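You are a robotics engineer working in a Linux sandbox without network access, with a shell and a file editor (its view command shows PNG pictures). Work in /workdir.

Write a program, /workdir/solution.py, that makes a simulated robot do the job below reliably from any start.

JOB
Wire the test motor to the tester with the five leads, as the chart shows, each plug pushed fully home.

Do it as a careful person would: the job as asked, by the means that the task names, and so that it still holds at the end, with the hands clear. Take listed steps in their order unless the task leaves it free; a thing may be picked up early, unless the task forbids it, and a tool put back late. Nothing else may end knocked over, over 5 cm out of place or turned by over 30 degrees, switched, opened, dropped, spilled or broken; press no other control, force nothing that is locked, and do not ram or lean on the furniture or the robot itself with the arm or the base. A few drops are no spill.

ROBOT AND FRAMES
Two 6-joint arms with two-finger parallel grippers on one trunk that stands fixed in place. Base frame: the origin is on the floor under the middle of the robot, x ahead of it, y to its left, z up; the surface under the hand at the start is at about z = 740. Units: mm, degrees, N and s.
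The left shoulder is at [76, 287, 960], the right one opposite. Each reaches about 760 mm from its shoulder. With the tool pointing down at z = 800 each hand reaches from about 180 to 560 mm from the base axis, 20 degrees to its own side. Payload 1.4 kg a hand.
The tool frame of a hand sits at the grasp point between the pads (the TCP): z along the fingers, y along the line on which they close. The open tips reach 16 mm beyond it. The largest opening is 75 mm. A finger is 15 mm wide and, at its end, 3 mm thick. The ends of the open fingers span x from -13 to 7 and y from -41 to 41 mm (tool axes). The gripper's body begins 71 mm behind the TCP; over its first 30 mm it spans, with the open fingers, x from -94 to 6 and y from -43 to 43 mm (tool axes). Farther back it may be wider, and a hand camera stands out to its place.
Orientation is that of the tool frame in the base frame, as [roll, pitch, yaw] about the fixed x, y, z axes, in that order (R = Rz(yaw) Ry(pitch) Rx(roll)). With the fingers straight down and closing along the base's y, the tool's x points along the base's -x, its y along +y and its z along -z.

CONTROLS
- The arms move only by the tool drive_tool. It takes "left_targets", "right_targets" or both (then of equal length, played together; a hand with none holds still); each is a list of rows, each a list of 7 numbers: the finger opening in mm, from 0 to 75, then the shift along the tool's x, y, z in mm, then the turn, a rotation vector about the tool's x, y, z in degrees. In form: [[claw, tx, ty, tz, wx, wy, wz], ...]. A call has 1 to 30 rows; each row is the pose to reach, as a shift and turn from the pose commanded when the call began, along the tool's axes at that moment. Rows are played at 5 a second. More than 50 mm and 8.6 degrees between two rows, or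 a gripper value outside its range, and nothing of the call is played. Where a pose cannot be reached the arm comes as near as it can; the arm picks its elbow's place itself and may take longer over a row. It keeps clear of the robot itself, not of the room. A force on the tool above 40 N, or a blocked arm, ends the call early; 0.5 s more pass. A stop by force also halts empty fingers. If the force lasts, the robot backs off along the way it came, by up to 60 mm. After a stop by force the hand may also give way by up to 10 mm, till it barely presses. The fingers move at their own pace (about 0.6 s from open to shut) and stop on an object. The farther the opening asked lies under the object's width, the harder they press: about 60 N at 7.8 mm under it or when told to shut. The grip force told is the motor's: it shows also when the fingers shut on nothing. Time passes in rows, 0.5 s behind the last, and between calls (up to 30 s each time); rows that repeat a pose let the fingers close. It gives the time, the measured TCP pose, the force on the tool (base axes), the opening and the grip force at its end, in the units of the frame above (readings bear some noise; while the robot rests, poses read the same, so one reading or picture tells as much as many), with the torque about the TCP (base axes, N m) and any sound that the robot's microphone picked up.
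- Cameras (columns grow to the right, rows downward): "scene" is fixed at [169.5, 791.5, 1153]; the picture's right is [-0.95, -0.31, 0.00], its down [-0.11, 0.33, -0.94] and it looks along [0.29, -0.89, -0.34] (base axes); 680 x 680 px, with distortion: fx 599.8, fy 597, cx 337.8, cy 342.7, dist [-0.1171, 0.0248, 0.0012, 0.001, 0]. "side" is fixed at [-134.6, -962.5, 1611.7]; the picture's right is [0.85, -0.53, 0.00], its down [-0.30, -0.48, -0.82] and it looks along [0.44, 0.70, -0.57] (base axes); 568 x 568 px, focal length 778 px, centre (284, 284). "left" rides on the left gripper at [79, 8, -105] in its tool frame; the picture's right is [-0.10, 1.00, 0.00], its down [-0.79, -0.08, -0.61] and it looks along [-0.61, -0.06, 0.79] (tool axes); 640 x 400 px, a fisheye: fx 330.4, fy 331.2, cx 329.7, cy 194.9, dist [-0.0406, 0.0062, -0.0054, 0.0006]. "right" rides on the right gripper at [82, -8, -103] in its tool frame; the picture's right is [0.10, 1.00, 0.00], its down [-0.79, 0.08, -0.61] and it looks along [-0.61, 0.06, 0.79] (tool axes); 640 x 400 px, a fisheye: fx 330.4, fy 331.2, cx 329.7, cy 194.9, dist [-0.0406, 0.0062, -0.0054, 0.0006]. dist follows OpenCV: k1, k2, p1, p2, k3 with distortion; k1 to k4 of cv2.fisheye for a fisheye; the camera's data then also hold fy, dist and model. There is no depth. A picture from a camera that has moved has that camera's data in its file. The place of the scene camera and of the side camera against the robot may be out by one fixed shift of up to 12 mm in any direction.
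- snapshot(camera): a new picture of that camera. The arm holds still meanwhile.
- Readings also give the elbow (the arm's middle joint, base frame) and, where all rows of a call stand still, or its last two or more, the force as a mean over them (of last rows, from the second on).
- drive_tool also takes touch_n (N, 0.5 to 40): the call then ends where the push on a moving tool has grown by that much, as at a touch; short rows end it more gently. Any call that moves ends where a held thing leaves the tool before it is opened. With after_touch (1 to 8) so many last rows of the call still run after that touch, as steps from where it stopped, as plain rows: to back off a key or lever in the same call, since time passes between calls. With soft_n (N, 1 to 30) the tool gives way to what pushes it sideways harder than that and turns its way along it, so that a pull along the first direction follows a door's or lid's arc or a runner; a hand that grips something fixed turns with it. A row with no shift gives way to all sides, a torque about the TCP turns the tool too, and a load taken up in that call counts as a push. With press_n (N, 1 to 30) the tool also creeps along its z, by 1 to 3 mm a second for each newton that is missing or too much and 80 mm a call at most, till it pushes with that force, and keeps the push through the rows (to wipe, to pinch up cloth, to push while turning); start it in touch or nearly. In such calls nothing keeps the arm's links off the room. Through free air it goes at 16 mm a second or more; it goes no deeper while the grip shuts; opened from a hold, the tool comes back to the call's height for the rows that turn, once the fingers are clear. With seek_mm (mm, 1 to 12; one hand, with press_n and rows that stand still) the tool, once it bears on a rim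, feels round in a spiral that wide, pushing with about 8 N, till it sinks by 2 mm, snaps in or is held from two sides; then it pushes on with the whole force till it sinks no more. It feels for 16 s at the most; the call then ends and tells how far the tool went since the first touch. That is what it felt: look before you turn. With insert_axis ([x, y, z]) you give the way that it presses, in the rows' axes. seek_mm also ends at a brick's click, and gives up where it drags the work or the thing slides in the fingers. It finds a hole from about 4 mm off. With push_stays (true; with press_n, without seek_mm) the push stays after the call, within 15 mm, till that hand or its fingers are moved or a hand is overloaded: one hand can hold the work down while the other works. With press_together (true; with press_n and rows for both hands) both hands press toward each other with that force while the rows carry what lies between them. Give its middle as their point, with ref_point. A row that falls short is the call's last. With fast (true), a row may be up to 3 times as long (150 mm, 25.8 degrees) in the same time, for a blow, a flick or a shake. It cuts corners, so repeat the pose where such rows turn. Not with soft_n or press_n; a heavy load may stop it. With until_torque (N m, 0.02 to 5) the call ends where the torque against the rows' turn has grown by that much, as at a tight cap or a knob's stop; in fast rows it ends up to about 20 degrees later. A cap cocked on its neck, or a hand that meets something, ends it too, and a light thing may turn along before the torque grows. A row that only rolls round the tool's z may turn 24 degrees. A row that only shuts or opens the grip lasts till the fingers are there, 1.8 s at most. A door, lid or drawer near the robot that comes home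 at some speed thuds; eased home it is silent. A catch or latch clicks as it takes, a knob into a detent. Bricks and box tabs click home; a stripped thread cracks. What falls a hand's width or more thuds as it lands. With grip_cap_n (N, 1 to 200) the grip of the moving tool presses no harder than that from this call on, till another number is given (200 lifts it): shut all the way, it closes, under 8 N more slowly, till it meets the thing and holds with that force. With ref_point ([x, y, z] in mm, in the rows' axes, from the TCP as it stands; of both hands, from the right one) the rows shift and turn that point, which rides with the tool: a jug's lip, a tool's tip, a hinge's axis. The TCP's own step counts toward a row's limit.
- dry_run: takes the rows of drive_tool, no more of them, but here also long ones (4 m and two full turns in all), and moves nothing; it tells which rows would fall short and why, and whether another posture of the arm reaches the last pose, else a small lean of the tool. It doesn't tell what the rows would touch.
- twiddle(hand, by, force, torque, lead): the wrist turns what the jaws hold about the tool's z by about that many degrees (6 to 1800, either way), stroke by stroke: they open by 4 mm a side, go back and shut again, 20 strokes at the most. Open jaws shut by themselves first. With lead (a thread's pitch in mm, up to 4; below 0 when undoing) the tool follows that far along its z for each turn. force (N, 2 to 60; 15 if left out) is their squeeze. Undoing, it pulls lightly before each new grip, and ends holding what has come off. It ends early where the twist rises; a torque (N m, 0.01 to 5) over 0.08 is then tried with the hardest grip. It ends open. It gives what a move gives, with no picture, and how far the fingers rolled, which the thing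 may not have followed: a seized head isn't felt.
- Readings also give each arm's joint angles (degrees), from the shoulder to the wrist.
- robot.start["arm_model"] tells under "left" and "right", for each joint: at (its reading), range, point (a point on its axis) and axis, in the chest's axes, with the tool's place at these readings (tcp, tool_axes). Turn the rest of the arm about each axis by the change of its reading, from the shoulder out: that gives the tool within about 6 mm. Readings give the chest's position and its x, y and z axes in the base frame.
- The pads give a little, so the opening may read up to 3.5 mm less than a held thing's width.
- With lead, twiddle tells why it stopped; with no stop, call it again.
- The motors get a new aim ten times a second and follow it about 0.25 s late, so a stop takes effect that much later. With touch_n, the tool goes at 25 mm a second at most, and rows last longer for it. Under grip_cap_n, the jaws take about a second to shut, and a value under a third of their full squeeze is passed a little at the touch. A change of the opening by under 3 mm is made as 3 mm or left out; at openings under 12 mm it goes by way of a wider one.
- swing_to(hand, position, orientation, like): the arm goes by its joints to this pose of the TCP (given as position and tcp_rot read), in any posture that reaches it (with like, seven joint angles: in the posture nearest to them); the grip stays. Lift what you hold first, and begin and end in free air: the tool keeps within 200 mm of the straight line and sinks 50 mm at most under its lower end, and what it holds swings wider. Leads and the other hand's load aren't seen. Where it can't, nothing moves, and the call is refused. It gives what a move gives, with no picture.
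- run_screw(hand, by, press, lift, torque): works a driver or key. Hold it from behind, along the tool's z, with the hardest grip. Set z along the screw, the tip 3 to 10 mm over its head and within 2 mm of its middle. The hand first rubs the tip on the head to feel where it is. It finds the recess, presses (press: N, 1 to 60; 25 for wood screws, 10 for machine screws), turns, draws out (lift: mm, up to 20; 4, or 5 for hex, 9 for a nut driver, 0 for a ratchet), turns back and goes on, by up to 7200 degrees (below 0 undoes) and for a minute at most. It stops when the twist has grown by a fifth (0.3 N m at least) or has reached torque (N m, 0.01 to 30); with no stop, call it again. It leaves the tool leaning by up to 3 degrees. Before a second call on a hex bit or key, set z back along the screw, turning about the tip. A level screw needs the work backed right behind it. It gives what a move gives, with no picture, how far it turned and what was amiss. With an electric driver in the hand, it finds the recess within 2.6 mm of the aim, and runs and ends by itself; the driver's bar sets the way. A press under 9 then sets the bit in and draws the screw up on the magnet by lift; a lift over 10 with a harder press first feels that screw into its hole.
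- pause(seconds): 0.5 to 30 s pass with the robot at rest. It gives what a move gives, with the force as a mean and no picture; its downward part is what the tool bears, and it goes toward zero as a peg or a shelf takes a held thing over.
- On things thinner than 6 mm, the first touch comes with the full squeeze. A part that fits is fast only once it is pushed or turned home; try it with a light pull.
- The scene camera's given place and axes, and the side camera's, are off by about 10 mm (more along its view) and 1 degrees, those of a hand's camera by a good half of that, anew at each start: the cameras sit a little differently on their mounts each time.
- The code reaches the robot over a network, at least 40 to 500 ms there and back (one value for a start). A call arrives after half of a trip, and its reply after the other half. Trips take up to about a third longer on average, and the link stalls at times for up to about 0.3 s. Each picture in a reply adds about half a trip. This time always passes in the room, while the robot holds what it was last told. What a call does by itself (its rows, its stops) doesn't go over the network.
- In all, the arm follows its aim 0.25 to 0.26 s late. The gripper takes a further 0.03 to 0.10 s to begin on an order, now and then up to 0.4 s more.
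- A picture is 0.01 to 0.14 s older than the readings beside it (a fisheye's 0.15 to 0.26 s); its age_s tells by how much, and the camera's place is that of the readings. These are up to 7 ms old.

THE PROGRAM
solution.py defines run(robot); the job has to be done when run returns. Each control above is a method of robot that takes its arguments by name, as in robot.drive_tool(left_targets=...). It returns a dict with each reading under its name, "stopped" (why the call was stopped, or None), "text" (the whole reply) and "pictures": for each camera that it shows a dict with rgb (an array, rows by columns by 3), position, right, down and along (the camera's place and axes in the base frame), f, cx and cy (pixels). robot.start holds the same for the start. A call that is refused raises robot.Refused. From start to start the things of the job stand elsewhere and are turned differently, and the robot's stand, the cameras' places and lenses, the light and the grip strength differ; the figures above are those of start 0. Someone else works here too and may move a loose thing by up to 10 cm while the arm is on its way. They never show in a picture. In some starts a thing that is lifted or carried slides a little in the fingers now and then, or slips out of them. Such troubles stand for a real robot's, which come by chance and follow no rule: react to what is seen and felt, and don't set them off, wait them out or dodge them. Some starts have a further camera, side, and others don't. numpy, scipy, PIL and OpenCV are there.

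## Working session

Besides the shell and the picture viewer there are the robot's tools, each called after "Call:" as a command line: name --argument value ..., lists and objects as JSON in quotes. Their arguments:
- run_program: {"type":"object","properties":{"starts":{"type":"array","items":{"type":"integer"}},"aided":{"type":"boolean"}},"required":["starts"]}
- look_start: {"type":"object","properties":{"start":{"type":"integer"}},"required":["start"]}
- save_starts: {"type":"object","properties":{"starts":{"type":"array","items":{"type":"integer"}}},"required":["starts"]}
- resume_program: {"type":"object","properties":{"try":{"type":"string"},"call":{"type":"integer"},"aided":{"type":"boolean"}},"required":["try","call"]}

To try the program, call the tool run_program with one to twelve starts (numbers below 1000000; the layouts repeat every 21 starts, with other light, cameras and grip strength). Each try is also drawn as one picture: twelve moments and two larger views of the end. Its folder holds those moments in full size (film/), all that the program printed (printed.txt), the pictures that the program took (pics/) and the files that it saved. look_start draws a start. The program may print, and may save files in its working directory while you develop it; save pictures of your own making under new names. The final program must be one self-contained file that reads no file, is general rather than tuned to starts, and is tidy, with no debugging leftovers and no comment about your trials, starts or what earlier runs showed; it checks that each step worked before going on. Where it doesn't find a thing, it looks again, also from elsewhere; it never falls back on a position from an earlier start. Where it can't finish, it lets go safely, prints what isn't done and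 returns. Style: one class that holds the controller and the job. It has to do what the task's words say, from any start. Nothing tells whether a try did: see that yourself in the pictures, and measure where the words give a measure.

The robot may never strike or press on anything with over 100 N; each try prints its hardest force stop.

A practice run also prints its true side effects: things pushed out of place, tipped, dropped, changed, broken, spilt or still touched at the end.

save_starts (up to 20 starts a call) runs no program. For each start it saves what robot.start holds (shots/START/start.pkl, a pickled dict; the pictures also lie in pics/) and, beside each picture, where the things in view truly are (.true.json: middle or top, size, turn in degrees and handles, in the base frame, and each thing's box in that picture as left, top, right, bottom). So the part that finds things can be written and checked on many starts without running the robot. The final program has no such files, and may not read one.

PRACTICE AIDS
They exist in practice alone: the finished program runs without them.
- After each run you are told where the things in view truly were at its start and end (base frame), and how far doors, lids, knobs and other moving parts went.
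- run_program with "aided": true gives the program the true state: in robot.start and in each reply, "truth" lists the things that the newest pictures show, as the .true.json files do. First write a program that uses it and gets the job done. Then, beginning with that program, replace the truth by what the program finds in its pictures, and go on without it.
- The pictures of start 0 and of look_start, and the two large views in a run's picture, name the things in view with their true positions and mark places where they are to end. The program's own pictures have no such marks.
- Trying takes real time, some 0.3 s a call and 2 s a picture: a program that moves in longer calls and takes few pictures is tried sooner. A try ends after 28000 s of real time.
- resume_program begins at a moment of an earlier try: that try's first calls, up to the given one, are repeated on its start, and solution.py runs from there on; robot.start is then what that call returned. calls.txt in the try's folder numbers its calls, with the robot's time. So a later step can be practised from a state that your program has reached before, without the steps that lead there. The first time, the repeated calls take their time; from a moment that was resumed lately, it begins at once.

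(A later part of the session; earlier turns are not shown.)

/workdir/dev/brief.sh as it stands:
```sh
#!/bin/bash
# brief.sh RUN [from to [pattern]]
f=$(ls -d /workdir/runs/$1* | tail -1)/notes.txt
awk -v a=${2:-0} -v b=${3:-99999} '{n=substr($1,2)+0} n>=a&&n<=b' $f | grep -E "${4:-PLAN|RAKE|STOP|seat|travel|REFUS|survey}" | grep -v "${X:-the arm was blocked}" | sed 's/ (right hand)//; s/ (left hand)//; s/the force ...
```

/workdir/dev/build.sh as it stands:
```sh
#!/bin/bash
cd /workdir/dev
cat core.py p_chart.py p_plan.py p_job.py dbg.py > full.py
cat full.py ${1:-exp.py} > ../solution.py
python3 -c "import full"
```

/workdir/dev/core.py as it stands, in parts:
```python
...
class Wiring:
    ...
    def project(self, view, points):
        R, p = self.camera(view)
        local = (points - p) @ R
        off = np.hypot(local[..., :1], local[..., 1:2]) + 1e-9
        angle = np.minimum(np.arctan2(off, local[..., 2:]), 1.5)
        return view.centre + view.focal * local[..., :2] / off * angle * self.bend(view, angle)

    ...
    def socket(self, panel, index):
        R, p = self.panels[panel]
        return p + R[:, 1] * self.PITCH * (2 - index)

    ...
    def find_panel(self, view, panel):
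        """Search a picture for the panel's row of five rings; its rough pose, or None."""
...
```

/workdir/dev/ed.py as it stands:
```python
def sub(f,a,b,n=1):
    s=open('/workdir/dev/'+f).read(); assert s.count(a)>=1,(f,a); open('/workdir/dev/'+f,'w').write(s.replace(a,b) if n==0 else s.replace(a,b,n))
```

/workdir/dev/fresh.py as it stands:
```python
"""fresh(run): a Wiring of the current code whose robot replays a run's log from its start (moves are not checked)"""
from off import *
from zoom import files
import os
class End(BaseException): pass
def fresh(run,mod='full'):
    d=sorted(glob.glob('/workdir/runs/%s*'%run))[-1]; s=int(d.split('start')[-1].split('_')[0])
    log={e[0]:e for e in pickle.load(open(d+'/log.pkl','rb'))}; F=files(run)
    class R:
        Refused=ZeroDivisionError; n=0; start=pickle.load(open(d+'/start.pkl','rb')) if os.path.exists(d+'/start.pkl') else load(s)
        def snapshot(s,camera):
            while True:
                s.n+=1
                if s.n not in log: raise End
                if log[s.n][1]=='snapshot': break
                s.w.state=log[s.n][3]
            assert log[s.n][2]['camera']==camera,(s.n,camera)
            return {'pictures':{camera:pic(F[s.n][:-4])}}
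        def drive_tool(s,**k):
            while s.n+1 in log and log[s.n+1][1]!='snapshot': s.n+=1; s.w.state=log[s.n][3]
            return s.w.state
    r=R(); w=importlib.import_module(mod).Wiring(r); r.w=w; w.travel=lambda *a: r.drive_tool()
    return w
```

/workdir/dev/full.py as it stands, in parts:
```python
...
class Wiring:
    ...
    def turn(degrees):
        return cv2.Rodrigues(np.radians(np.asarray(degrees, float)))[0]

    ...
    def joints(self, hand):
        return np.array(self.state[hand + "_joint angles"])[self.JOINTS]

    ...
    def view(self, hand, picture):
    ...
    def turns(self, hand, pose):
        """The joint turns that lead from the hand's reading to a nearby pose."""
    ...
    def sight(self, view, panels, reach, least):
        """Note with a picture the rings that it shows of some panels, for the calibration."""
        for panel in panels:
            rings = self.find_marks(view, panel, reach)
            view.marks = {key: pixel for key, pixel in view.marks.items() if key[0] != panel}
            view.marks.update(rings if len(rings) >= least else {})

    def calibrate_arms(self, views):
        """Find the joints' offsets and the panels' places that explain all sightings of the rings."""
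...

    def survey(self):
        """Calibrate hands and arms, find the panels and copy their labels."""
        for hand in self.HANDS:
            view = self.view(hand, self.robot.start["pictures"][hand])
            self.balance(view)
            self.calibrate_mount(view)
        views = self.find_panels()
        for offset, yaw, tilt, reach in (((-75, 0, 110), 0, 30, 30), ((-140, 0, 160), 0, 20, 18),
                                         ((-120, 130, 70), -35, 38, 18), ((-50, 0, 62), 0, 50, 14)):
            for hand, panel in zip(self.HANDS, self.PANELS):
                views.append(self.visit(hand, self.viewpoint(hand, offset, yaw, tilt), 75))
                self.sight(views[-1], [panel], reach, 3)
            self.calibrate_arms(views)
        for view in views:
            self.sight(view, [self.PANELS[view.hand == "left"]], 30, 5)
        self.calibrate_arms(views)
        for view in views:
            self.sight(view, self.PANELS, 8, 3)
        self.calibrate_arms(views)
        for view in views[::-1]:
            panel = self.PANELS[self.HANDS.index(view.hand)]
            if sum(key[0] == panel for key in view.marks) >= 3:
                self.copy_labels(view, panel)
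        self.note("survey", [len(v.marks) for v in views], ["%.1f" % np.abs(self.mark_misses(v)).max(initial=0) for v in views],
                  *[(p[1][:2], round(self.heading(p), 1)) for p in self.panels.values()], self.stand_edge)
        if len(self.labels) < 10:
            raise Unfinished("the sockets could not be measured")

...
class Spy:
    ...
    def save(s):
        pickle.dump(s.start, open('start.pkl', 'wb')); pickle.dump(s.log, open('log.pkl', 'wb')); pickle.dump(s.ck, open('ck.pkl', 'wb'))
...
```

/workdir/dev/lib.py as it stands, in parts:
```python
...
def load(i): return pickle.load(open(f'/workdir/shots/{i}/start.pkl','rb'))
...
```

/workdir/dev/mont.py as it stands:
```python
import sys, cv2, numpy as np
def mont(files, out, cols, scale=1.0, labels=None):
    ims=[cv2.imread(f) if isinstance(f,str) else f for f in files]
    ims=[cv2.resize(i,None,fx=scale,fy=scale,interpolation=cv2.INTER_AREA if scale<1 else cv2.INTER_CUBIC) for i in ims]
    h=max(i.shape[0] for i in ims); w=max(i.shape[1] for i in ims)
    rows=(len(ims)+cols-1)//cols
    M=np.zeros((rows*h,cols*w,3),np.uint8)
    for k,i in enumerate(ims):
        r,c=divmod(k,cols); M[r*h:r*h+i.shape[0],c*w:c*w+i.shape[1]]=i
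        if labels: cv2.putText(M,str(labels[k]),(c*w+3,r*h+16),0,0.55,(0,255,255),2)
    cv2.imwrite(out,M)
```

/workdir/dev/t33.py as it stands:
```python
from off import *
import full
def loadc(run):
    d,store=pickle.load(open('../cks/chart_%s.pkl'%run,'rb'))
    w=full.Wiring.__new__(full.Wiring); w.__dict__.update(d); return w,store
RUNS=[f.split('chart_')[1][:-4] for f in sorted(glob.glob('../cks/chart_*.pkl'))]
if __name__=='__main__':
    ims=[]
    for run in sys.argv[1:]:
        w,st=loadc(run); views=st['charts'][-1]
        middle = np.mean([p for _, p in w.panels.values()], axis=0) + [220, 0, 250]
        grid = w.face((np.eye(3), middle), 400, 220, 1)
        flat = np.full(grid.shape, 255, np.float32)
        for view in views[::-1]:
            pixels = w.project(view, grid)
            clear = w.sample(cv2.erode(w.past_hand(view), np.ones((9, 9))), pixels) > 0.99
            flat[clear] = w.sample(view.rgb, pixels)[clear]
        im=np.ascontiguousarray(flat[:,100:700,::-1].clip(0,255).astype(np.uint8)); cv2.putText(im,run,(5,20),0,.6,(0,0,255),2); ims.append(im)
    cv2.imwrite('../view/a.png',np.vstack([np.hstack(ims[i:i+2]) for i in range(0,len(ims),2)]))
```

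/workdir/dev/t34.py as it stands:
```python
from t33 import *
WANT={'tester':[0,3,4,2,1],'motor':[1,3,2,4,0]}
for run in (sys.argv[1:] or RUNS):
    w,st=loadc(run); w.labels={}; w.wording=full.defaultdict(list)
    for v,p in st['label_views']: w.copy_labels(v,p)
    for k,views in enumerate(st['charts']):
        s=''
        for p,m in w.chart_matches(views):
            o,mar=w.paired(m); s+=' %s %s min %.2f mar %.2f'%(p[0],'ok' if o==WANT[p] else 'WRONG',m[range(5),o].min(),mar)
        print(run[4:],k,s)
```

```bash
cd /workdir/dev; grep -h survey ../runs/02[89]*/notes.txt | cut -c1-170; cat res.py; cat zoom.py
```

```text
#20 survey [9 10 10 10 10 10 5 9 9 8] [0.1 0.2 0.2 0.4 0.2 0.3 0.2 0.3 0.6 0.2] (([438.4 -9.7]) (0.9)) (([ 442. -281.7]) (0.9)) 185.1
#20 survey [10 10 10 9 10 10 9 9 9 8] [0.2 0.1 0.1 0.3 0.1 0.3 0.3 0.2 0.2 0.3] (([430.5 -20.4]) (-0.5)) (([ 427.7 -292.5]) (-0.6)) 175.9
#20 survey [10 10 10 10 10 10 9 9 10 8] [0.7 0.2 0.4 0.5 0.3 0.3 0.3 0.2 0.3 0.3] (([422. 40.]) (0.4)) (([ 423.8 -231.9]) (0.4)) 171.6
#20 survey [10 10 10 10 10 10 10 9 9 8] [0.2 0.1 0.3 0.3 0.4 0.2 1.7 0.3 0.4 0.3] (([525. 79.]) (-0.7)) (([ 521.1 -193. ]) (-0.7)) 170.5
#20 survey [10 10 10 9 10 10 9 9 10 8] [0.1 0.2 0.2 0.2 0.3 0.2 0.1 0.1 0.3 0.3] (([541.3 31.8]) (-0.3)) (([ 539.4 -240.1]) (-0.3)) 183.4
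#20 survey [10 10 10 10 10 10 9 9 9 8] [0.2 0.1 0.2 0.3 0.3 0.2 0.3 0.9 0.2 0.2] (([537.1 31.6]) (-0.3)) (([ 535.2 -240.2]) (-0.3)) 181.3
#20 survey [10 10 10 10 10 10 9 9 10 8] [0.3 0.2 0.3 0.3 0.3 0.3 0.2 0.2 0.4 0.3] (([524.4 40.3]) (0.3)) (([ 525.4 -231.9]) (0.2)) 173.4
#20 survey [10 10 10 10 10 10 9 9 10 8] [0.2 0.2 0.1 0.3 0.3 0.3 0.9 1.0 0.3 0.2] (([539.7 121.7]) (-1.3)) (([ 533.3 -150.6]) (-1.3)) 181.8
#20 survey [5 5 5 5 5 5 4 5 5 5] [0.1 0.1 0.1 0.2 0.2 0.3 0.2 0.4 0.2 0.3] (([437.3 -11.9]) (0.5)) (([ 415.6 -288.2]) (0.2)) 173.3
#20 survey [10 10 10 10 10 10 9 9 9 8] [0.1 0.2 0.2 0.3 0.2 0.3 0.6 0.5 0.4 0.3] (([517. -25.]) (-0.7)) (([ 512.9 -297.1]) (-0.8)) 164.3
#20 survey [10 10 10 10 10 10 9 9 9 8] [0.1 0.2 0.1 0.5 0.3 0.3 1.1 0.4 0.2 0.4] (([531.3 89.3]) (0.8)) (([ 534.6 -182.8]) (0.7)) 178.6
#20 survey [10 10 10 10 10 10 9 10 10 8] [0.2 0.2 0.2 0.4 0.1 0.3 0.2 0.8 0.5 0.2] (([469.8 137.1]) (0.2)) (([ 470.8 -135. ]) (0.2)) 168.7
#20 survey [10 10 10 9 10 10 9 10 9 8] [0.1 0.2 0.2 0.4 0.2 0.3 0.4 1.3 0.4 0.2] (([531.6 99.4]) (1.9)) (([ 540.7 -172.3]) (2.0)) 180.8
#20 survey [9 10 10 10 10 10 9 9 9 8] [0.2 0.4 0.4 0.6 0.5 0.7 0.4 0.8 0.4 0.4] (([435.1 -7.2]) (0.9)) (([ 439.3 -279.7]) (1.1)) 184.7
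"""res.py RUNPREFIX : true end state per start from the logs (aided) """
import sys,glob,pickle,numpy as np,re
for d in sorted(glob.glob('/workdir/runs/%s*'%sys.argv[1])):
    try: log=pickle.load(open(d+'/log.pkl','rb'))
    except Exception as e: print(d,'no log'); continue
    notes=open(d+'/notes.txt').read().split('\n')
    seats={}
    for l in notes:
        m=re.match(r'#\d+ seat \((\w+) (\d)\) (\w+) \S+ (\d+) (\S+) (\S+) .*T\((\S+) (\S+) (\S+)',l)
        if m: seats[m[1][0]+m[2]]='%s/%s'%(m[6],(19-int(m[7]))%50 if abs(int(m[9])-785)<3 else 'X')
    c=lambda p:sum(bool(re.search(p,l)) for l in notes)
    print(d.split('/')[-1],log[-1][0],'calls; plans',c('PLAN'),'shifts',c(r'PLAN.*\(\('),'stops',c('STOP.*force'),'|',*[k+':'+v for k,v in sorted(seats.items())],'|',open(d+'/printed.txt').read().strip().replace('\n',' ')[-150:])
from off import *
import os
# zoom.py RUN cols zoom w h cx cy n...   (crop of the picture turned upright; n = my call number)
def files(run):
    d=sorted(glob.glob('/workdir/runs/%s*'%run))[-1]
    log=pickle.load(open(d+'/log.pkl','rb'))
    fs=sorted([f for f in glob.glob(d+'/pics/*.png') if int(os.path.basename(f).split('_')[0])>0],key=lambda f:int(os.path.basename(f).split('_')[0]))
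    ns=[e[0] for e in log if e[1]=='snapshot']
    return dict(zip(ns,fs[-len(ns):] if len(fs)>len(ns) else fs))
if __name__=='__main__':
    F=files(sys.argv[1]); cols=int(sys.argv[2]); z=float(sys.argv[3]); W,H,cx,cy=map(int,sys.argv[4:8]); ims=[]; L=[]
    for n in sys.argv[8:]:
        n=str(min(F,key=lambda k:abs(k-int(n)))); f=F[int(n)]; im=cv2.imread(f)[::-1,::-1]
        off=(-8 if 'left' in f else 28)
        im=(255*(im/255.)**.75).astype(np.uint8); ims.append(crop(im,cx+off,cy,W,H,z)); L.append('#'+n+os.path.basename(f)[3:-4])
    mont(ims,'/workdir/view/a.png',cols,1,L)
```

```bash
cd /workdir/dev; cat > t37.py <<'E'
from t33 import *
w,st=loadc(sys.argv[1]); ims=[]
views=[v for v,p in st['label_views']][::-1]
for v in views[:6]:
    im=np.ascontiguousarray(v.rgb[...,::-1].clip(0,255).astype(np.uint8))
    for p in w.PANELS:
        for i in range(5): cv2.circle(im,tuple(int(x) for x in w.project(v,w.socket(p,i))),2,(0,0,255),-1)
    ims.append(im[::-1,::-1][120:400]); print(v.hand,[ (lambda q: q and q[1].round())(w.find_panel(v,p)) for p in w.PANELS])
cv2.imwrite('../view/a.png',np.vstack([np.hstack(ims[i:i+2]) for i in range(0,6,2)])); print(w.offsets)
E
python3 t37.py 029_start32
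```

```text
left [array([440., -13., 784.]), None]
right [array([413., -17., 787.]), array([ 416., -288.,  785.])]
left [array([460., -46., 791.]), None]
right [None, None]
left [array([ 614., -103.,  665.]), None]
right [array([474.,  13., 763.]), array([ 415., -288.,  786.])]
{'left': array([ 0. , -0.4, -0. , -0.7,  0.8, -2.8]), 'right': array([ 0. , -0.2,  0.2,  3.7,  0.3, -1.6])}
```

View /workdir/view/a.png

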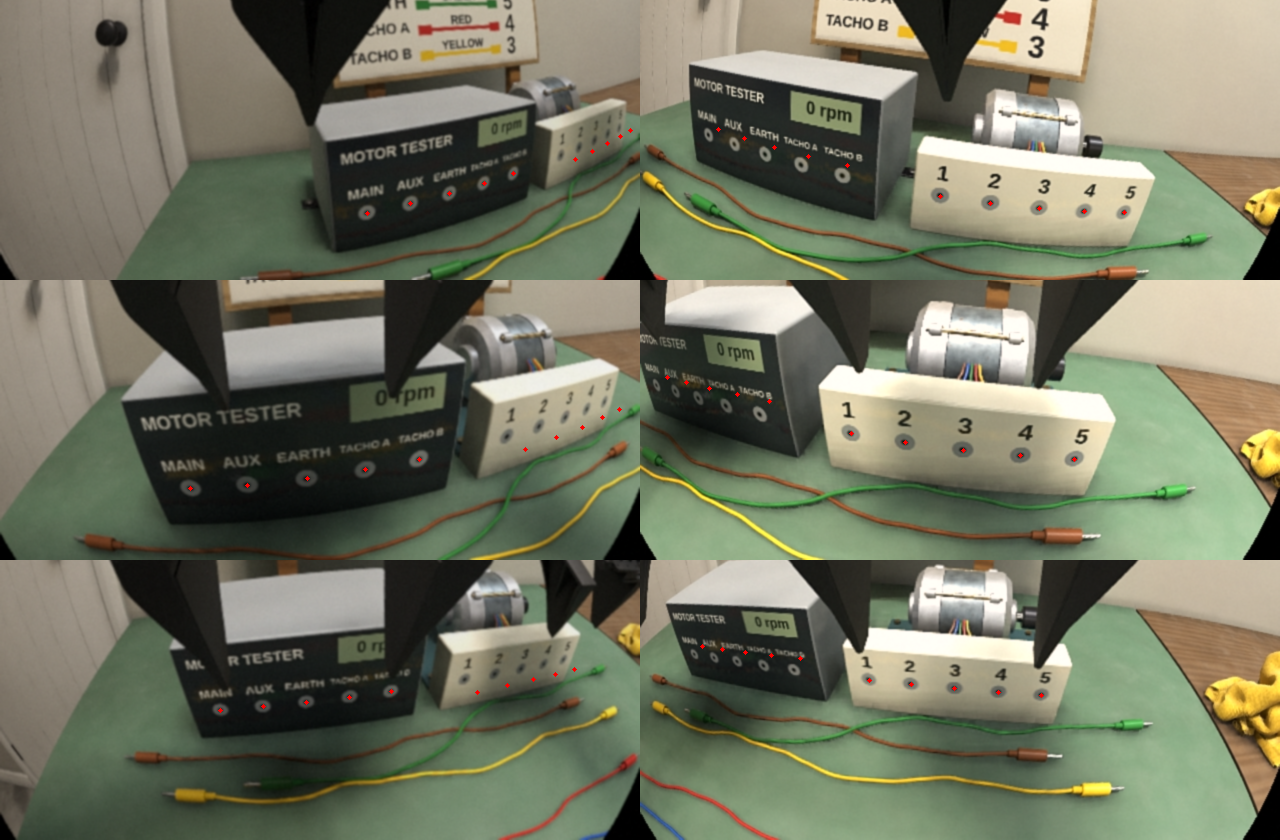

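```bash
cd /workdir/dev; python3 - <<'E'
from ed import sub
sub('p_job.py','''        for view in views:
            self.sight(view, [self.PANELS[view.hand == "left"]], 30, 5)
        self.calibrate_arms(views)
''','''        for view in views:
            self.sight_across(view, self.PANELS[view.hand == "left"])
        self.calibrate_arms(views)
''')
sub('p_job.py','''    def survey(self):
''','''    def sight_across(self, view, panel):
        """Find the rings of the panel that the other arm has measured; the arms may still disagree on its depth."""
        R, p = self.panels[panel]
        for depth in (0, 12, -12, 24, -24, 36, -36):
            self.panels[panel] = R, p + [depth, 0, 0]
            self.sight(view, [panel], 24, 5)
            if (panel, 0) in view.marks:
                break
        self.panels[panel] = R, p

    def survey(self):
''')
E
./build.sh; cat > t38.py <<'E'
from fresh import *
import full,time
for run in sys.argv[1:]:
    w=fresh(run); w.note=lambda *a,**k: print(run,*a[1:]) ; t=time.time(); w.survey(); print('   ',w.offsets,round(time.time()-t))
E
python3 t38.py 029_start32 029_start41 029_start33 2>&1 | tr -d "'" | cut -c1-220
```

```text
029_start32 [10, 10, 10, 10, 10, 10, 9, 10, 10, 8] [0.2, 0.2, 0.2, 0.1, 0.2, 0.3, 1.7, 0.6, 0.2, 0.2] (array([423.1, -26.1]), np.float64(-1.4)) (array([ 416. , -298.2]), np.float64(-1.5)) 167.67151806805006
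    {left: array([ 2.3, -0.5, -0. , -0.3,  0.7, -2.4]), right: array([-1.2, -0.2,  0.3,  3.5,  0.7, -1.2])} 7
029_start41 [10, 10, 10, 9, 10, 10, 9, 10, 9, 8] [0.1, 0.2, 0.2, 0.4, 0.2, 0.3, 0.4, 1.3, 0.4, 0.2] (array([531.6,  99.3]), np.float64(1.9)) (array([ 540.7, -172.3]), np.float64(2.0)) 180.82511708328414
    {left: array([-2.2, -0.4,  0.4,  1.8, -0.2,  1.5]), right: array([ 0.9, -1.1,  0.4, -2.5, -0.6,  4.3])} 7
029_start33 [10, 10, 10, 10, 10, 10, 9, 9, 9, 8] [0.1, 0.2, 0.2, 0.3, 0.2, 0.3, 0.6, 0.5, 0.5, 0.3] (array([517. , -24.9]), np.float64(-0.7)) (array([ 512.9, -297.1]), np.float64(-0.8)) 164.2433814439248
    {left: array([ 1.3, -0.6,  0.5,  1.3,  0.6, -0.6]), right: array([-0. , -0.3,  0.2,  4.7,  2.1, -2.5])} 7
```

```bash
cd /workdir/dev; python3 grasps.py 029_start41 | cut -c1-230 | head -40
```

```text
41 #119 bro m1 r sw12 gap19.8 pred 10 s0 p0
41 #145 bro m1 r sw0 SHIFT t -25.0 15.6
41 #160 bro m1 r sw-12 spot 0.68 0.88 -22 (496 -290 747 y103 p0.9) T(485 -311 746 t90) s0 p0
41 #164 bro m1 r sw0 gap20.7 pred 14 s0 p0
41 #185 yel t4 r sw0 spot 0.76 0.94 17 (362 138 747 y100 p2.1) T(362 114 747 t90) s0 p0
41 #189 yel t4 r sw0 gap11.7 pred 10 ref 16/2.3 true 3 dz2 t92 s6 p5 SNAP seat -0.1
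41 #227 red m3 r sw0 gap11.7 pred 14 ref 19/4.0 true 18 dz0 t88 s9 p4 | 0.62 0.71 [26.1 0.6 3.6] [1.6 5.9]
41 #277 red m3 r sw0 gap11.7 pred 14 ref 16/3.7 true 16 dz0 t89 s13 p6 | 0.56 0.71 [23.2 0.5 5.3] [ 1.8 14.5]
41 #337 gre m4 r sw0 gap11.4 pred 13 ref 16/3.5 s15 p6 | 0.51 0.61 [22.9 0.6 4.5] [ 2.1 11.2]
41 #405 gre m4 r sw24 gap11.7 pred 11 ref 15/3.6 s6 p2 | 0.43 0.57 [23. 0.6 5.1] [ 2. 14.4]
41 #451 gre m4 r sw24 gap11.4 pred 10 ref 15/4.2 s6 p2 | 0.44 0.55 [21.1 0.8 4.7] [3. 9.5]
41 #531 blu m0 l sw0 gap11.7 pred 10 ref 12/3.9 true 3 dz2 t91 s7 p5 SNAP seat -0.9
41 #625 red t3 r sw0 spot 0.71 0.74 46 (352 248 750 y84 p1.6) T(353 229 747 t90) s0 p0
41 #629 red t3 r sw0 gap11.7 pred 9 ref 14/2.6 true 2 dz3 t92 s23 p14 | 0.68 0.71 [13.5 0.4 2.6] [ 2.4 -0.1]
41 #807 gre m4 r sw0 SHIFT t 15.0 5.3
41 #839 bro m1 r sw0 gap11.4 pred 15 ref 17/4.2 s18 p13 seat 6.2
41 #956 bro m1 r sw0 gap11.7 pred 12 ref 21/4.7 s6 p5 seat 3.8
41 #992 gre m4 r sw0 gap11.4 pred 15 ref 18/4.5 s8 p2 | 0.42 0.56 [25.6 1. 5.9] [ 1.5 17.4]
41 #1054 gre m4 r sw0 gap11.4 pred 10 ref 15/4.3 s21 p8 | 0.45 0.59 [22. 0.5 4.7] [ 1.9 11.4]
41 #1367 bro m1 r sw0 SHIFT t 15.0 ['spot 0.47 0.73 74 (459 -123 747 y15 p-0.']
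41 #1371 bro m1 l sw0 SHIFT t 41.0 ['spot 0.47 0.51 33 (463 -127 747 y23 p0.2']
```

```bash
cd /workdir/dev; cat grasps.py; ./brief.sh 029_start41 220 275 'gap|held|sight|press|down|spot' | cut -c1-170
```

```text
"""grasps.py RUNPREFIX [all]: one line per direct grasp"""
import sys,glob,re,numpy as np
num=r'(-?[\d.]+)'
for d in sorted(glob.glob('/workdir/runs/%s*'%sys.argv[1])):
    L=open(d+'/notes.txt').read().split('\n'); bias={}
    for l in L:
        m=re.match(r'#\d+ seat \((\w+) (\d)\) \w+ \S+ \d+ (\S+) \S+ \((\S+) (\S+) .*T\((\S+) (\S+) (\S+)',l)
        if m and float(m[3])>.6: bias[m[1][0]+m[2]]=float(m[4])-float(m[6])
    idx=[i for i,l in enumerate(L) if ' PLAN ' in l or 'MARK' in l]+[len(L)]
    for a,b in zip(idx,idx[1:]):
        m=re.match(r'#(\d+) PLAN (\w+) \((\w+) (\d)\) (\w+) \{(\S+) (\S+) .*\} (\S+)',L[a])
        if not m: continue
        seg=L[a+1:b]; key=m[3][0]+m[4]; f=lambda p:[l for l in seg if ' '+p+' ' in l]
        arr=lambda l:[float(x) for x in re.findall(r'\[([^\]]*)\]',l)[0].split()]
        o='%s #%s %s %s %s sw%s'%(d.split('_')[-1][5:],m[1],m[2][:3],key,m[5][0],m[6].replace('.0',''))
        if m[8]!='None':
            g=f('gap'); 
            if len(sys.argv)>2 or not g or not(10.5<float(g[0].split()[2])<12.5 or 27.5<float(g[0].split()[2])<31): print(o,'SHIFT t',m[7],g[0].split()[2] if g else [l.split(' ',1)[1][:40] for l in seg[:2]])
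            continue
        g,h,s,p,st=f('gap'),f('held'),f('sight'),f('press'),f('seat')
        if g: o+=' gap%s pred %.0f'%(g[0].split()[2],arr(g[0])[0])
        else: o+=' '+' '.join(l.split(' ',1)[1][:70] for l in seg[:2])
        if h: o+=' ref %.0f/%.1f'%(arr(h[0])[0],arr(h[0])[2])
        if s and h and key in bias and 'T(' in s[0]:
            e=re.search(r'\((\S+) \S+ (\S+) y.*T\((\S+) \S+ (\S+) t(\d+)',s[0]); o+=' true %.0f dz%.0f t%s'%(arr(h[0])[0]+float(e[3])+bias[key]-float(e[1]),float(e[4])-float(e[2]),e[5])
        o+=' s%d p%d'%(len(s),len(p))+' SNAP'*any('SNAP' in l for l in p)+' seat '*bool(st)+','.join(l.split()[8] for l in st)+' STOP'*any('force' in l for l in f('STOP'))
        if h and not st: o+=' | '+h[-1].split(' ',2)[2]
        if len(sys.argv)>2 or len(st)!=1 or len(p)>3 or 'STOP' in o: print(o)
#220 press (22 24) tip [22.8 -0.7 -0.3] SNAP
#231 spot 0.77 0.76 40 (356 -306 742 y-89 p-0.7) T(348 -313 746 t90)
#236 down -1.5 [ 0. -0.1 0.1 0. -0. 0.1] [-1.1 -0.4 4.1]
#237 gap 11.7 [14.3 0. 4.6] [0. 0.]
#239 held 0.67 0.70 [18.8 0.4 4. ] [ 2.2 -0. ]
#242 sight 9 False tip [-24.8 2.5 8.7] bias [-0.9 1.5 0. 0.3 -0.7 0.2] (488 -216 793 y2 p0.9) T(477 -231 793 t88)
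#244 sight 10 True tip [-5. 0.7 -0.6] bias [-0.9 2.4 1.3 0.3 -0.4 0.1] (508 -218 785 y2 p-0.6) T(497 -233 784 t87)
#246 sight 10 True tip [-2. -0.4 0.8] bias [-1.2 2.5 1.4 0.3 -0.2 0. ] (511 -219 786 y2 p0.2) T(500 -234 785 t88)
#247 press (6 3.5) tip [ 0.4 -0.7 -4.3] 
#248 press (12 8) tip [ 2.1 -1.6 -8.1] 
#251 sight 10 True tip [-1.7 -0.4 -2.7] bias [-1.1 2.4 1.6 0.2 -0. 0.1] (512 -219 782 y2 p0.2) T(500 -234 783 t95)
#253 sight 10 True tip [-2.8 -1.4 -0.2] bias [-1.3 2.5 1.4 0.3 0. -0. ] (511 -220 785 y2 p0.4) T(499 -235 786 t95)
#255 sight 10 True tip [-1.9 0.5 -1.7] bias [-1.1 2.4 1.9 0.3 0.2 0.1] (511 -218 783 y2 p-0.3) T(500 -233 785 t95)
#256 press (6 3.5) tip [ 4.7 1.6 -2.9] 
#257 press (12 8) tip [ 8.1 1.2 -2.8] 
#260 sight 9 False tip [-2. 0.8 1.9] bias [-1.2 2.4 1.5 0.2 0.2 -0. ] (511 -218 787 y2 p0.2) T(500 -233 788 t96)
#260 held 0.64 0.71 [18.8 0.4 4. ] [ 2.2 -0. ]
#262 sight 9 False tip [-3.4 1.7 2. ] bias [-1.2 2.6 1.7 0.2 0.2 -0. ] (510 -217 787 y2 p-0.5) T(498 -232 788 t95)
#262 held 0.63 0.70 [18.8 0.4 4. ] [ 2.2 -0. ]
#264 sight 9 False tip [-4. -2.1 2.4] bias [-1.3 2.7 1.5 0.3 0.1 -0. ] (509 -220 787 y2 p0.3) T(498 -235 789 t96)
#264 held 0.62 0.71 [26.1 0.6 3.6] [1.6 5.9]
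#271 down -4.5 [-0.2 -0.6 0. -0.1 0.4 -0.1] [-2.5 0.8 5.6]
```

```bash
cd /workdir/dev; cat > t39.py <<'E'
import sys,glob,re,numpy as np
rows=[]
for pre in sys.argv[1:]:
  for d in sorted(glob.glob('/workdir/runs/%s*'%pre)):
    if d.endswith('029_start32'): continue
    L=open(d+'/notes.txt').read().split('\n'); bias={}
    for l in L:
        m=re.match(r'#\d+ seat \((\w+) (\d)\) \w+ \S+ \d+ (\S+) \S+ \((\S+) (\S+) .*T\((\S+) (\S+) (\S+)',l)
        if m and float(m[3])>.6 and abs(float(m[4])-float(m[6]))<20 and abs(float(m[8])-785)<2: bias[m[1][0]+m[2]]=float(m[4])-float(m[6])
    idx=[i for i,l in enumerate(L) if ' PLAN ' in l or 'MARK' in l]+[len(L)]
    for a,b in zip(idx,idx[1:]):
        m=re.match(r'#(\d+) PLAN (\w+) \((\w+) (\d)\) (\w+) \{(\S+) (\S+) .*\} (\S+)',L[a])
        if not m or m[8]!='None': continue
        seg=L[a+1:b]; key=m[3][0]+m[4]; f=lambda p:[l for l in seg if ' '+p+' ' in l]
        arr=lambda l:[float(x) for x in re.findall(r'\[([^\]]*)\]',l)[0].split()]
        g,h,s,p,st=f('gap'),f('held'),f('sight'),f('press'),f('seat')
        if not(g and h and s and p and key in bias): continue
        k=max(i for i,l in enumerate(seg) if ' sight ' in l and i<seg.index(p[0]))
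        e=re.search(r'\((\S+) \S+ (\S+) y\S+ p(\S+)\) T\((\S+) \S+ (\S+) t(\d+)',seg[k])
        if not e: continue
        true=arr(h[0])[0]+float(e[4])+bias[key]-float(e[1])
        first=len(p)>=3 and '(12 8)' in p[1] and '(6 3.5)' not in p[2]
        rows.append((int(d.split('start')[-1]),int(m[1]),key[0]=='t',m[5]=='left',arr(g[0])[0],arr(h[0])[0],arr(h[0])[2],true,float(e[5])-float(e[2]),float(e[6])-90,float(e[3]),first,bool(st),len(st)))
R=np.array(rows,float); np.set_printoptions(precision=1,suppress=True,linewidth=150); np.save('../cks/g.npy',R)
S,N,T,Lh,pred,ref,z,true,dz,tt,pe,first,ok,ns=R.T
print(len(R),'first',first.mean().round(2),'ok',ok.mean().round(2),'one seat',(ns==1).mean().round(2))
print('true',true.mean(),true.std(),'true-pred',(true-pred).mean(),(true-pred).std(),'true-ref',(true-ref).mean(),(true-ref).std())
A=np.c_[np.ones(len(R)),pred,ref,z]; c=np.linalg.lstsq(A,true,rcond=None)[0]; print(c.round(2).tolist(),(true-A@c).std())
for name,v,edges in (('true',true,[-9,5,8,11,14,17,30]),('ref',ref,[0,9,11,13,15,17,30]),('tilt',tt,[-9,-2.5,-1.5,-.5,.5,1.5,2.5,9]),('dz',dz,[-9,-1.5,-.5,.5,1.5,9])):
    print(name,*['%s:%d %.2f/%.2f/%.2f |'%(a,m.sum(),first[m].mean(),ok[m].mean(),(ns[m]==1).mean()) for a,b in zip(edges,edges[1:]) for m in [(v>=a)&(v<b)] if m.any()])
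for s in np.unique(S):
    for h in (1,0):
        m=(S==s)&(Lh==h)
        if m.any(): print(int(s),'lr'[1-h],m.sum(),'true-pred %.1f+-%.1f true-ref %.1f+-%.1f first %.1f'%((true-pred)[m].mean(),(true-pred)[m].std(),(true-ref)[m].mean(),(true-ref)[m].std(),first[m].mean()),end=' ;; ')
    print()
E
python3 t39.py 028 029
```

```text
112 first 0.84 ok 0.95 one seat 0.85
true 10.415178571428571 3.708200608627657 true-pred -0.04732142857142858 2.855163237184415 true-ref -1.6428571428571428 2.393656582873723
[-3.27, 0.07, 0.83, 0.65] 2.267545044738343
true -9:8 0.62/0.75/0.75 | 5:22 0.82/1.00/0.91 | 8:38 0.89/1.00/1.00 | 11:21 0.95/1.00/0.71 | 14:17 0.71/0.82/0.71 | 17:6 0.83/0.83/0.67 |
ref 0:22 0.91/1.00/0.91 | 9:23 0.83/0.96/0.91 | 11:23 0.91/0.96/0.96 | 13:17 0.71/0.88/0.71 | 15:16 0.75/0.94/0.75 | 17:11 0.91/0.91/0.73 |
tilt -9:1 1.00/1.00/0.00 | -2.5:1 0.00/0.00/0.00 | -1.5:15 0.80/0.93/0.67 | -0.5:43 0.79/0.98/0.93 | 0.5:39 0.92/0.97/0.95 | 1.5:7 0.86/0.86/0.71 | 2.5:6 0.83/0.83/0.50 |
dz -9:1 0.00/0.00/0.00 | -1.5:14 0.71/0.79/0.57 | -0.5:60 0.90/1.00/0.92 | 0.5:33 0.88/1.00/0.94 | 1.5:4 0.25/0.50/0.25 |
22 l 1 true-pred -0.2+-0.0 true-ref 2.0+-0.0 first 1.0 ;; 22 r 9 true-pred -1.4+-3.0 true-ref -2.6+-2.2 first 0.8 ;; 
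23 r 9 true-pred 2.2+-1.7 true-ref -0.1+-2.0 first 0.9 ;; 
24 r 11 true-pred 0.3+-3.1 true-ref -1.5+-2.7 first 0.9 ;; 
26 r 11 true-pred -0.0+-2.6 true-ref -2.0+-1.8 first 0.9 ;; 
27 l 4 true-pred 1.3+-2.5 true-ref 0.5+-2.1 first 1.0 ;; 27 r 6 true-pred -2.6+-1.1 true-ref -1.5+-1.5 first 1.0 ;; 
28 l 6 true-pred 0.9+-2.6 true-ref -1.7+-1.9 first 0.8 ;; 28 r 3 true-pred 0.7+-2.2 true-ref 1.3+-0.5 first 1.0 ;; 
35 l 1 true-pred 0.8+-0.0 true-ref 0.0+-0.0 first 1.0 ;; 35 r 9 true-pred 0.4+-1.0 true-ref -1.9+-0.7 first 1.0 ;; 
37 l 1 true-pred -0.0+-0.0 true-ref -1.0+-0.0 first 1.0 ;; 37 r 9 true-pred -0.9+-2.7 true-ref -1.8+-1.9 first 0.7 ;; 
39 l 4 true-pred -0.2+-1.8 true-ref -1.2+-1.5 first 1.0 ;; 39 r 6 true-pred 0.2+-2.6 true-ref -1.5+-2.8 first 0.5 ;; 
40 l 6 true-pred -0.6+-3.2 true-ref -2.5+-1.7 first 1.0 ;; 40 r 5 true-pred -1.8+-4.1 true-ref -2.8+-3.2 first 0.8 ;; 
41 l 5 true-pred -0.1+-3.1 true-ref -2.6+-1.2 first 0.8 ;; 41 r 6 true-pred 0.8+-3.4 true-ref -3.3+-4.1 first 0.3 ;; 
```

```bash
cd /workdir/dev; W=150 ./brief.sh 029_start41 337 480 'gap|held|sight|press|PLAN' | sed 's/bias \[[^]]*\]//; s/ sight / /; s/True//' | head -64
```

```text
#337 PLAN green (motor 4) right {0 41 0 0 -9.4 0 23 21.7 1.7} None 
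#346 gap 11.4 [13.4 0. 4.4] [ 0. -0.2]
#348 held 0.43 0.51 [16.3 0.2 3.5] [2. 0.]
#351 8 False tip [-23.3 3.2 9.6]  (491 -261 795 y1 p0.1) T(479 -275 794 t89)
#353 9  tip [-4.9 -1. -1.4]  (510 -264 784 y1 p-0) T(501 -278 783 t89)
#355 9  tip [-2. 1.8 -0.7]  (513 -262 785 y3 p-0.4) T(502 -277 784 t88)
#357 9 False tip [-2. -0. 2.3]  (513 -263 787 y2 p0.3) T(500 -278 787 t89)
#359 10  tip [-3.3 -1.8 -0.9]  (511 -265 784 y1 p0.1) T(500 -279 784 t89)
#360 press (6 3.5) tip [-1. -0.5 -3. ] 
#361 press (12 8) tip [ 0.6 -1.1 -6.1] 
#364 10  tip [-4.5 -0.7 0.3]  (510 -264 785 y2 p-0) T(499 -278 787 t94)
#366 10  tip [-3.6 1.6 -2. ]  (511 -262 783 y2 p-0) T(501 -276 784 t94)
#368 10  tip [-3.3 -0.6 -3.5]  (511 -264 782 y2 p-0.3) T(502 -278 783 t94)
#370 10  tip [-3.3 0.1 -1. ]  (511 -264 784 y2 p-0) T(501 -278 785 t94)
#371 press (6 3.5) tip [ 2.6 0.9 -2.8] 
#372 press (12 8) tip [ 5. 0.5 -4.6] 
#375 9 False tip [-1.1 1.4 1.1]  (514 -262 786 y3 p-0) T(501 -277 788 t95)
#375 held 0.56 0.63 [16.3 0.2 3.5] [2. 0.]
#377 9 False tip [-2.4 -0.4 3.6]  (512 -264 789 y2 p0.2) T(500 -278 790 t95)
#379 9 False tip [-3.6 -0.8 2.1]  (511 -264 787 y2 p0) T(498 -279 789 t95)
#379 held 0.55 0.62 [16.3 0.2 3.5] [2. 0.]
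#380 press (6 3.5) tip [-0. -1.1 0.6] 
#381 press (12 8) tip [ 1.9 -1.4 -2.8] 
#384 10  tip [-6.2 1.8 0.7]  (508 -261 786 y1 p0.2) T(498 -275 789 t101)
#384 held 0.51 0.59 [16.3 0.2 3.5] [2. 0.]
#386 8 False tip [-1.8 2.6 -2.2]  (513 -261 783 y3 p-1.1) T(501 -275 786 t100)
#386 held 0.51 0.60 [16.3 0.2 3.5] [2. 0.]
#388 8 False tip [-1.4 2.6 2.6]  (513 -261 787 y2 p0.9) T(501 -275 790 t102)
#388 held 0.51 0.61 [22.9 0.6 4.5] [ 2.1 11.2]
#405 PLAN green (motor 4) right {24 41 0 0 -9.4 0 30 21.3 8.4} None 
#416 gap 11.7 [11.2 0. 4.2] [ 0. -0.2]
#418 held 0.52 0.56 [14.9 0.2 3.6] [2.1 0.4]
#421 9  tip [-27.7 2.7 -2.8]  (487 -261 782 y1 p-0.5) T(479 -275 782 t91)
#423 10  tip [-6.1 1. -1.1]  (509 -262 784 y2 p-0.3) T(502 -277 784 t91)
#425 10  tip [-6. 1.1 -1.2]  (509 -263 784 y2 p-0.6) T(503 -277 784 t92)
#425 held 0.52 0.60 [14.9 0.2 3.6] [2.1 0.4]
#427 10  tip [-5.6 1.1 -1.7]  (509 -263 784 y2 p-0.8) T(503 -277 784 t92)
#427 held 0.51 0.59 [14.9 0.2 3.6] [2.1 0.4]
#429 8  tip [-5.6 -1.1 -6. ]  (509 -265 779 y2 p-0.9) T(501 -279 780 t93)
#429 held 0.51 0.61 [14.9 0.2 3.6] [2.1 0.4]
#430 press (6 3.5) tip [-4.1 -1.4 -5.7] 
#431 press (12 8) tip [ -2.2 -1.5 -10.6] 
#434 10  tip [-6.9 -0.9 -1.2]  (508 -264 784 y1 p0) T(502 -278 786 t103)
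#434 held 0.43 0.57 [23. 0.6 5.1] [ 2. 14.4]
#451 PLAN green (motor 4) right {24 41 0 0 -9.4 0 30 21.5 9.9} None 
#460 gap 11.4 [10.2 0. 4.8] [ 0. -0.1]
#462 held 0.56 0.61 [15. 0.1 4.2] [ 1.6 -0.1]
#465 9  tip [-22.3 0.2 0.5]  (493 -264 785 y2 p0.4) T(482 -278 785 t90)
#467 9  tip [-4.2 2.1 -0.3]  (511 -261 785 y2 p-0.1) T(501 -275 784 t90)
#469 9  tip [-5.5 -2.2 -1.5]  (509 -266 784 y2 p-0.3) T(501 -280 783 t89)
#471 9  tip [-0.4 1.9 -0.6]  (514 -262 785 y3 p-0.5) T(503 -277 785 t90)
#473 9  tip [-4.1 -2.6 0.2]  (511 -265 785 y1 p0.6) T(501 -280 785 t91)
#474 press (6 3.5) tip [-2.7 -1.3 -5.1] 
#475 press (12 8) tip [-1.1 -0.6 -8.4] 
#478 9  tip [-8.4 -1.1 -0.2]  (506 -264 785 y1 p-0.4) T(501 -278 786 t97)
#478 held 0.44 0.55 [21.1 0.8 4.7] [3. 9.5]
```

```bash
cd /workdir/dev; cat > t40.py <<'E'
from off import *
import full
run=sys.argv[1]; d=sorted(glob.glob('/workdir/runs/%s*'%run))[-1]
log=pickle.load(open(d+'/log.pkl','rb')); s=int(d.split('start')[-1])
class R: start=load(s)
w=full.Wiring(R); np.set_printoptions(precision=2,suppress=True,linewidth=170)
for n,name,k,r,aim in log:
    if int(sys.argv[2])<=n<=int(sys.argv[3]) and name=='drive_tool':
        h='left' if 'left_targets' in k else 'right'; rows=np.array(k[h+'_targets']); w.state=r
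        P=[(aim[h][0]@w.turn(x[4:]),aim[h][1]+aim[h][0]@x[1:4]) for x in rows]
        lag=w.turns(h,P[-1]); back=w.turns(h,P[-8]) if len(P)>8 else lag*0
        print(n,len(rows),'q',w.joints(h),'cmd-q',lag,'run',lag-back)
E
python3 t40.py 029_start41 352 359;  python3 t40.py 029_start41 466 473; python3 t40.py 029_start41 241 247
```

```text
352 10 q [  4.5  27.9 124.7 -10.4  94.3  -0.5] cmd-q [-0.02  0.33 -0.34  0.57 -0.28 -0.27] run [-1.6   3.9  -5.14  2.63 -2.1  -2.  ]
354 11 q [  4.5  27.9 123.9  -9.2  93.7  -1.5] cmd-q [-0.54  0.76 -0.88  0.48 -0.99 -0.71] run [-1.59  3.92 -5.17  2.65 -2.09 -2.  ]
356 11 q [  4.5  27.1 125.  -10.2  94.3  -0.6] cmd-q [-0.41  0.89 -0.8   0.5  -0.71 -0.51] run [-1.6   3.91 -5.13  2.61 -2.1  -2.  ]
358 11 q [  4.6  27.6 124.9 -10.2  94.9  -0.1] cmd-q [-0.3   0.44 -0.5   0.72 -0.81 -0.46] run [-1.6   3.91 -5.13  2.61 -2.1  -2.  ]
466 10 q [  4.9  27.8 124.8 -10.4  94.4  -0.6] cmd-q [-0.37  0.62 -0.62  0.66 -0.64 -0.58] run [-1.6   3.9  -5.15  2.64 -2.1  -2.  ]
468 11 q [  4.2  27.9 124.7 -10.1  94.   -1.4] cmd-q [-0.37  0.82 -0.83  0.21 -0.79 -0.46] run [-1.6   3.89 -5.15  2.65 -2.1  -2.  ]
470 11 q [  4.4  27.9 124.   -9.3  93.5  -1.4] cmd-q [-0.47  0.8  -0.79 -0.02 -0.67 -0.46] run [-1.61  3.91 -5.16  2.64 -2.11 -2.  ]
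472 11 q [  4.6  27.5 125.4 -11.2  95.    0. ] cmd-q [-0.3   0.2  -0.45  0.69 -0.69 -0.54] run [-1.6   3.91 -5.12  2.61 -2.1  -2.  ]
243 10 q [ 12.2  28.  123.4  -7.7  99.6   5.9] cmd-q [-0.37  0.81 -0.97  0.64 -0.65 -0.44] run [-1.6   3.89 -5.1   2.55 -2.1  -2.  ]
245 11 q [ 11.8  28.1 123.8  -9.2  99.2   5.4] cmd-q [-0.49  0.74 -0.58  0.48 -0.97 -0.48] run [-1.6   3.88 -5.1   2.57 -2.1  -2.  ]
247 9 q [ 11.4  29.4 122.   -7.6  98.5   5. ] cmd-q [-0.44  0.41 -2.09 -5.11  0.05 -0.3 ] run [-0.23  0.41 -2.11 -3.3   0.21 -0.1 ]
```

```bash
cd /workdir/dev; cat > t41.py <<'E'
import sys,glob,re,numpy as np
rows=[]
arr=lambda l:[float(x) for x in re.findall(r'\[([^\]]*)\]',l)[0].split()]
for pre in sys.argv[1:]:
  for d in sorted(glob.glob('/workdir/runs/%s*'%pre)):
    if d.endswith('029_start32'): continue
    L=[l for l in open(d+'/notes.txt').read().split('\n') if re.search(' (sight|press|PLAN|seat) ',l)]; k=0; ns=0
    for i,l in enumerate(L):
        if 'PLAN' in l: k=0; ns=0; plan=l
        ns+=' sight ' in l
        if '(6 3.5)' in l and i+2<len(L):
            e=re.search(r'\((\S+) \S+ (\S+) y\S+ p(\S+)\) T\((\S+) \S+ (\S+) t(\d+)',L[i-1])
            ok='(6 3.5)' not in L[i+2] and 'press' in L[i+2]
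            if e: rows.append([int(d.split('start')[-1]),int(l.split()[0][1:]),k,ok,*arr(L[i-1]),float(e[5])+29*np.sin(np.radians(float(e[6])-90))-785,float(e[6])-90,*arr(l),*arr(L[i+1]),ns])
            k+=1; ns=0
R=np.array(rows,float); np.set_printoptions(precision=1,suppress=True,linewidth=150)
F=R[R[:,2]==0]; print('first probes',len(F),F[:,3].mean())
print('start call k ok | tip xyz | true z, tilt | after1 | after2 | sights'); print(F[F[:,3]==0])
G=F[F[:,3]==1]; print('ok: mean',G[:,4:].mean(0),'\n sd',G[:,4:].std(0)); print(np.sort(G[:,7])[[0,1,2,3,4,5,-6,-5,-4,-3,-2,-1]],np.sort(np.abs(G[:,5]))[-6:]); print(np.bincount(F[:,-1].astype(int)))
E
python3 t41.py 028 029
```

```text
first probes 120 0.7833333333333333
start call k ok | tip xyz | true z, tilt | after1 | after2 | sights
[[  23.   269.     0.     0.    -3.4    0.7   -0.2    0.     0.     1.    -0.7   -0.2    2.4   -0.8    0.2    5. ]
 [  24.   145.     0.     0.    -2.8    0.8    0.9   -0.5    1.    -1.2   -0.    -3.7    0.8   -0.3   -5.     5. ]
 [  26.   164.     0.     0.    -3.3    0.    -0.3   -1.     0.    -1.3    0.3   -4.2    4.6    0.1   -4.9    3. ]
 [  37.   246.     0.     0.    -3.9    0.8    0.9    1.     0.     2.1   -1.3   -1.     3.6   -2.2   -2.9    5. ]
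 [  37.   284.     0.     0.    -3.7   -0.6   -0.2    1.     0.     2.4   -2.7   -1.2    4.2   -3.9   -1.1    2. ]
 [  37.   443.     0.     0.    -3.2   -0.6   -0.1    0.     0.    -0.6   -2.4   -3.2    0.8   -2.9   -3.7    3. ]
 [  22.   287.     0.     0.    -3.1   -0.4   -0.     1.     0.     6.9   -1.9    3.1    8.4   -3.5    3.1    3. ]
 [  22.   407.     0.     0.    -3.3   -0.5    0.     0.5    1.     1.8   -1.9   -1.8    3.2   -2.3   -3.3    3. ]
 [  28.   475.     0.     0.    -5.1   -1.1   -2.3   -2.     0.    -3.9    0.    -6.7   -2.2    0.2   -7.7    5. ]
 [  28.   544.     0.     0.    -3.     0.2    1.1    3.5    1.     9.5    0.7    5.    11.1    0.6    4.9    2. ]
 [  39.    59.     0.     0.    -6.8   -0.6   -4.1   -5.5   -1.    -5.3   -1.5   -7.9   -3.9   -2.2   -7.8    5. ]
 [  39.   155.     0.     0.    -2.8   -0.7   -0.1    1.     0.     0.8   -1.5   -3.9    2.1   -1.6   -3.7    4. ]
 [  39.   318.     0.     0.    -2.    -0.7    0.2   -0.5   -1.     3.3   -1.8   -0.5    4.5   -2.2   -2.     3. ]
 [  40.   261.     0.     0.    -3.8   -0.6    0.6    5.5    3.     8.    -0.7    2.1    9.9   -2.5    2.2    5. ]
 [  41.   211.     0.     0.    -4.     0.7    0.3    2.5    1.     7.3    0.4    2.7    9.    -0.2    3.2    4. ]
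 [  41.   247.     0.     0.    -2.    -0.4    0.8   -1.    -2.     0.4   -0.7   -4.3    2.1   -1.6   -8.1    3. ]
 [  41.   299.     0.     0.    -2.9    0.     1.    -0.5   -1.    -0.7   -0.9   -4.8    0.8   -0.8   -5.7    4. ]
 [  41.   360.     0.     0.    -3.3   -1.8   -0.9   -1.5   -1.    -1.    -0.5   -3.     0.6   -1.1   -6.1    5. ]
 [  41.   430.     0.     0.    -5.6   -1.1   -6.    -3.5    3.    -4.1   -1.4   -5.7   -2.2   -1.5  -10.6    5. ]
 [  41.   474.     0.     0.    -4.1   -2.6    0.2    0.5    1.    -2.7   -1.3   -5.1   -1.1   -0.6   -8.4    5. ]
 [  41.   559.     0.     0.    -2.2    0.4    1.3    2.     0.     4.9    3.7    0.6    7.     5.8    0.7    5. ]
 [  41.   655.     0.     0.    -2.3   -1.2    0.1    3.     2.     9.9    0.7    4.6   11.4    0.2    4.3    5. ]
 [  41.   862.     0.     0.    -2.8    1.3    0.2   -1.5   -1.     2.     1.3   -2.1    5.7    1.2   -2.2    5. ]
 [  41.   978.     0.     0.    -2.6    0.5   -0.8   -5.   -10.     7.4    0.1    2.9    9.    -0.2    3.5    5. ]
 [  41.  1015.     0.     0.    -2.    -0.7    1.7   -0.5   -3.    -1.1   -0.7   -3.1    0.5   -0.7   -7.6    5. ]
 [  41.  1084.     0.     0.    -6.5   -0.9   -1.    -2.    -2.    -5.2   -0.9   -7.5   -3.4   -1.    -9.8    5. ]]
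ok: mean [-3.1 -0.   0.2  0.7  0.5  5.5  0.  -0.  13.6 -0.2  0.8  3.6] 
 sd [1.2 0.5 0.6 1.  1.1 1.7 0.7 0.7 1.6 1.3 0.9 1.1]
[-2.5 -1.5 -1.5 -1.  -1.  -0.5  2.   2.5  2.5  2.5  3.   4. ] [1.1 1.2 1.3 1.3 1.4 1.5]
[ 0  0 23 25 29 43]
```

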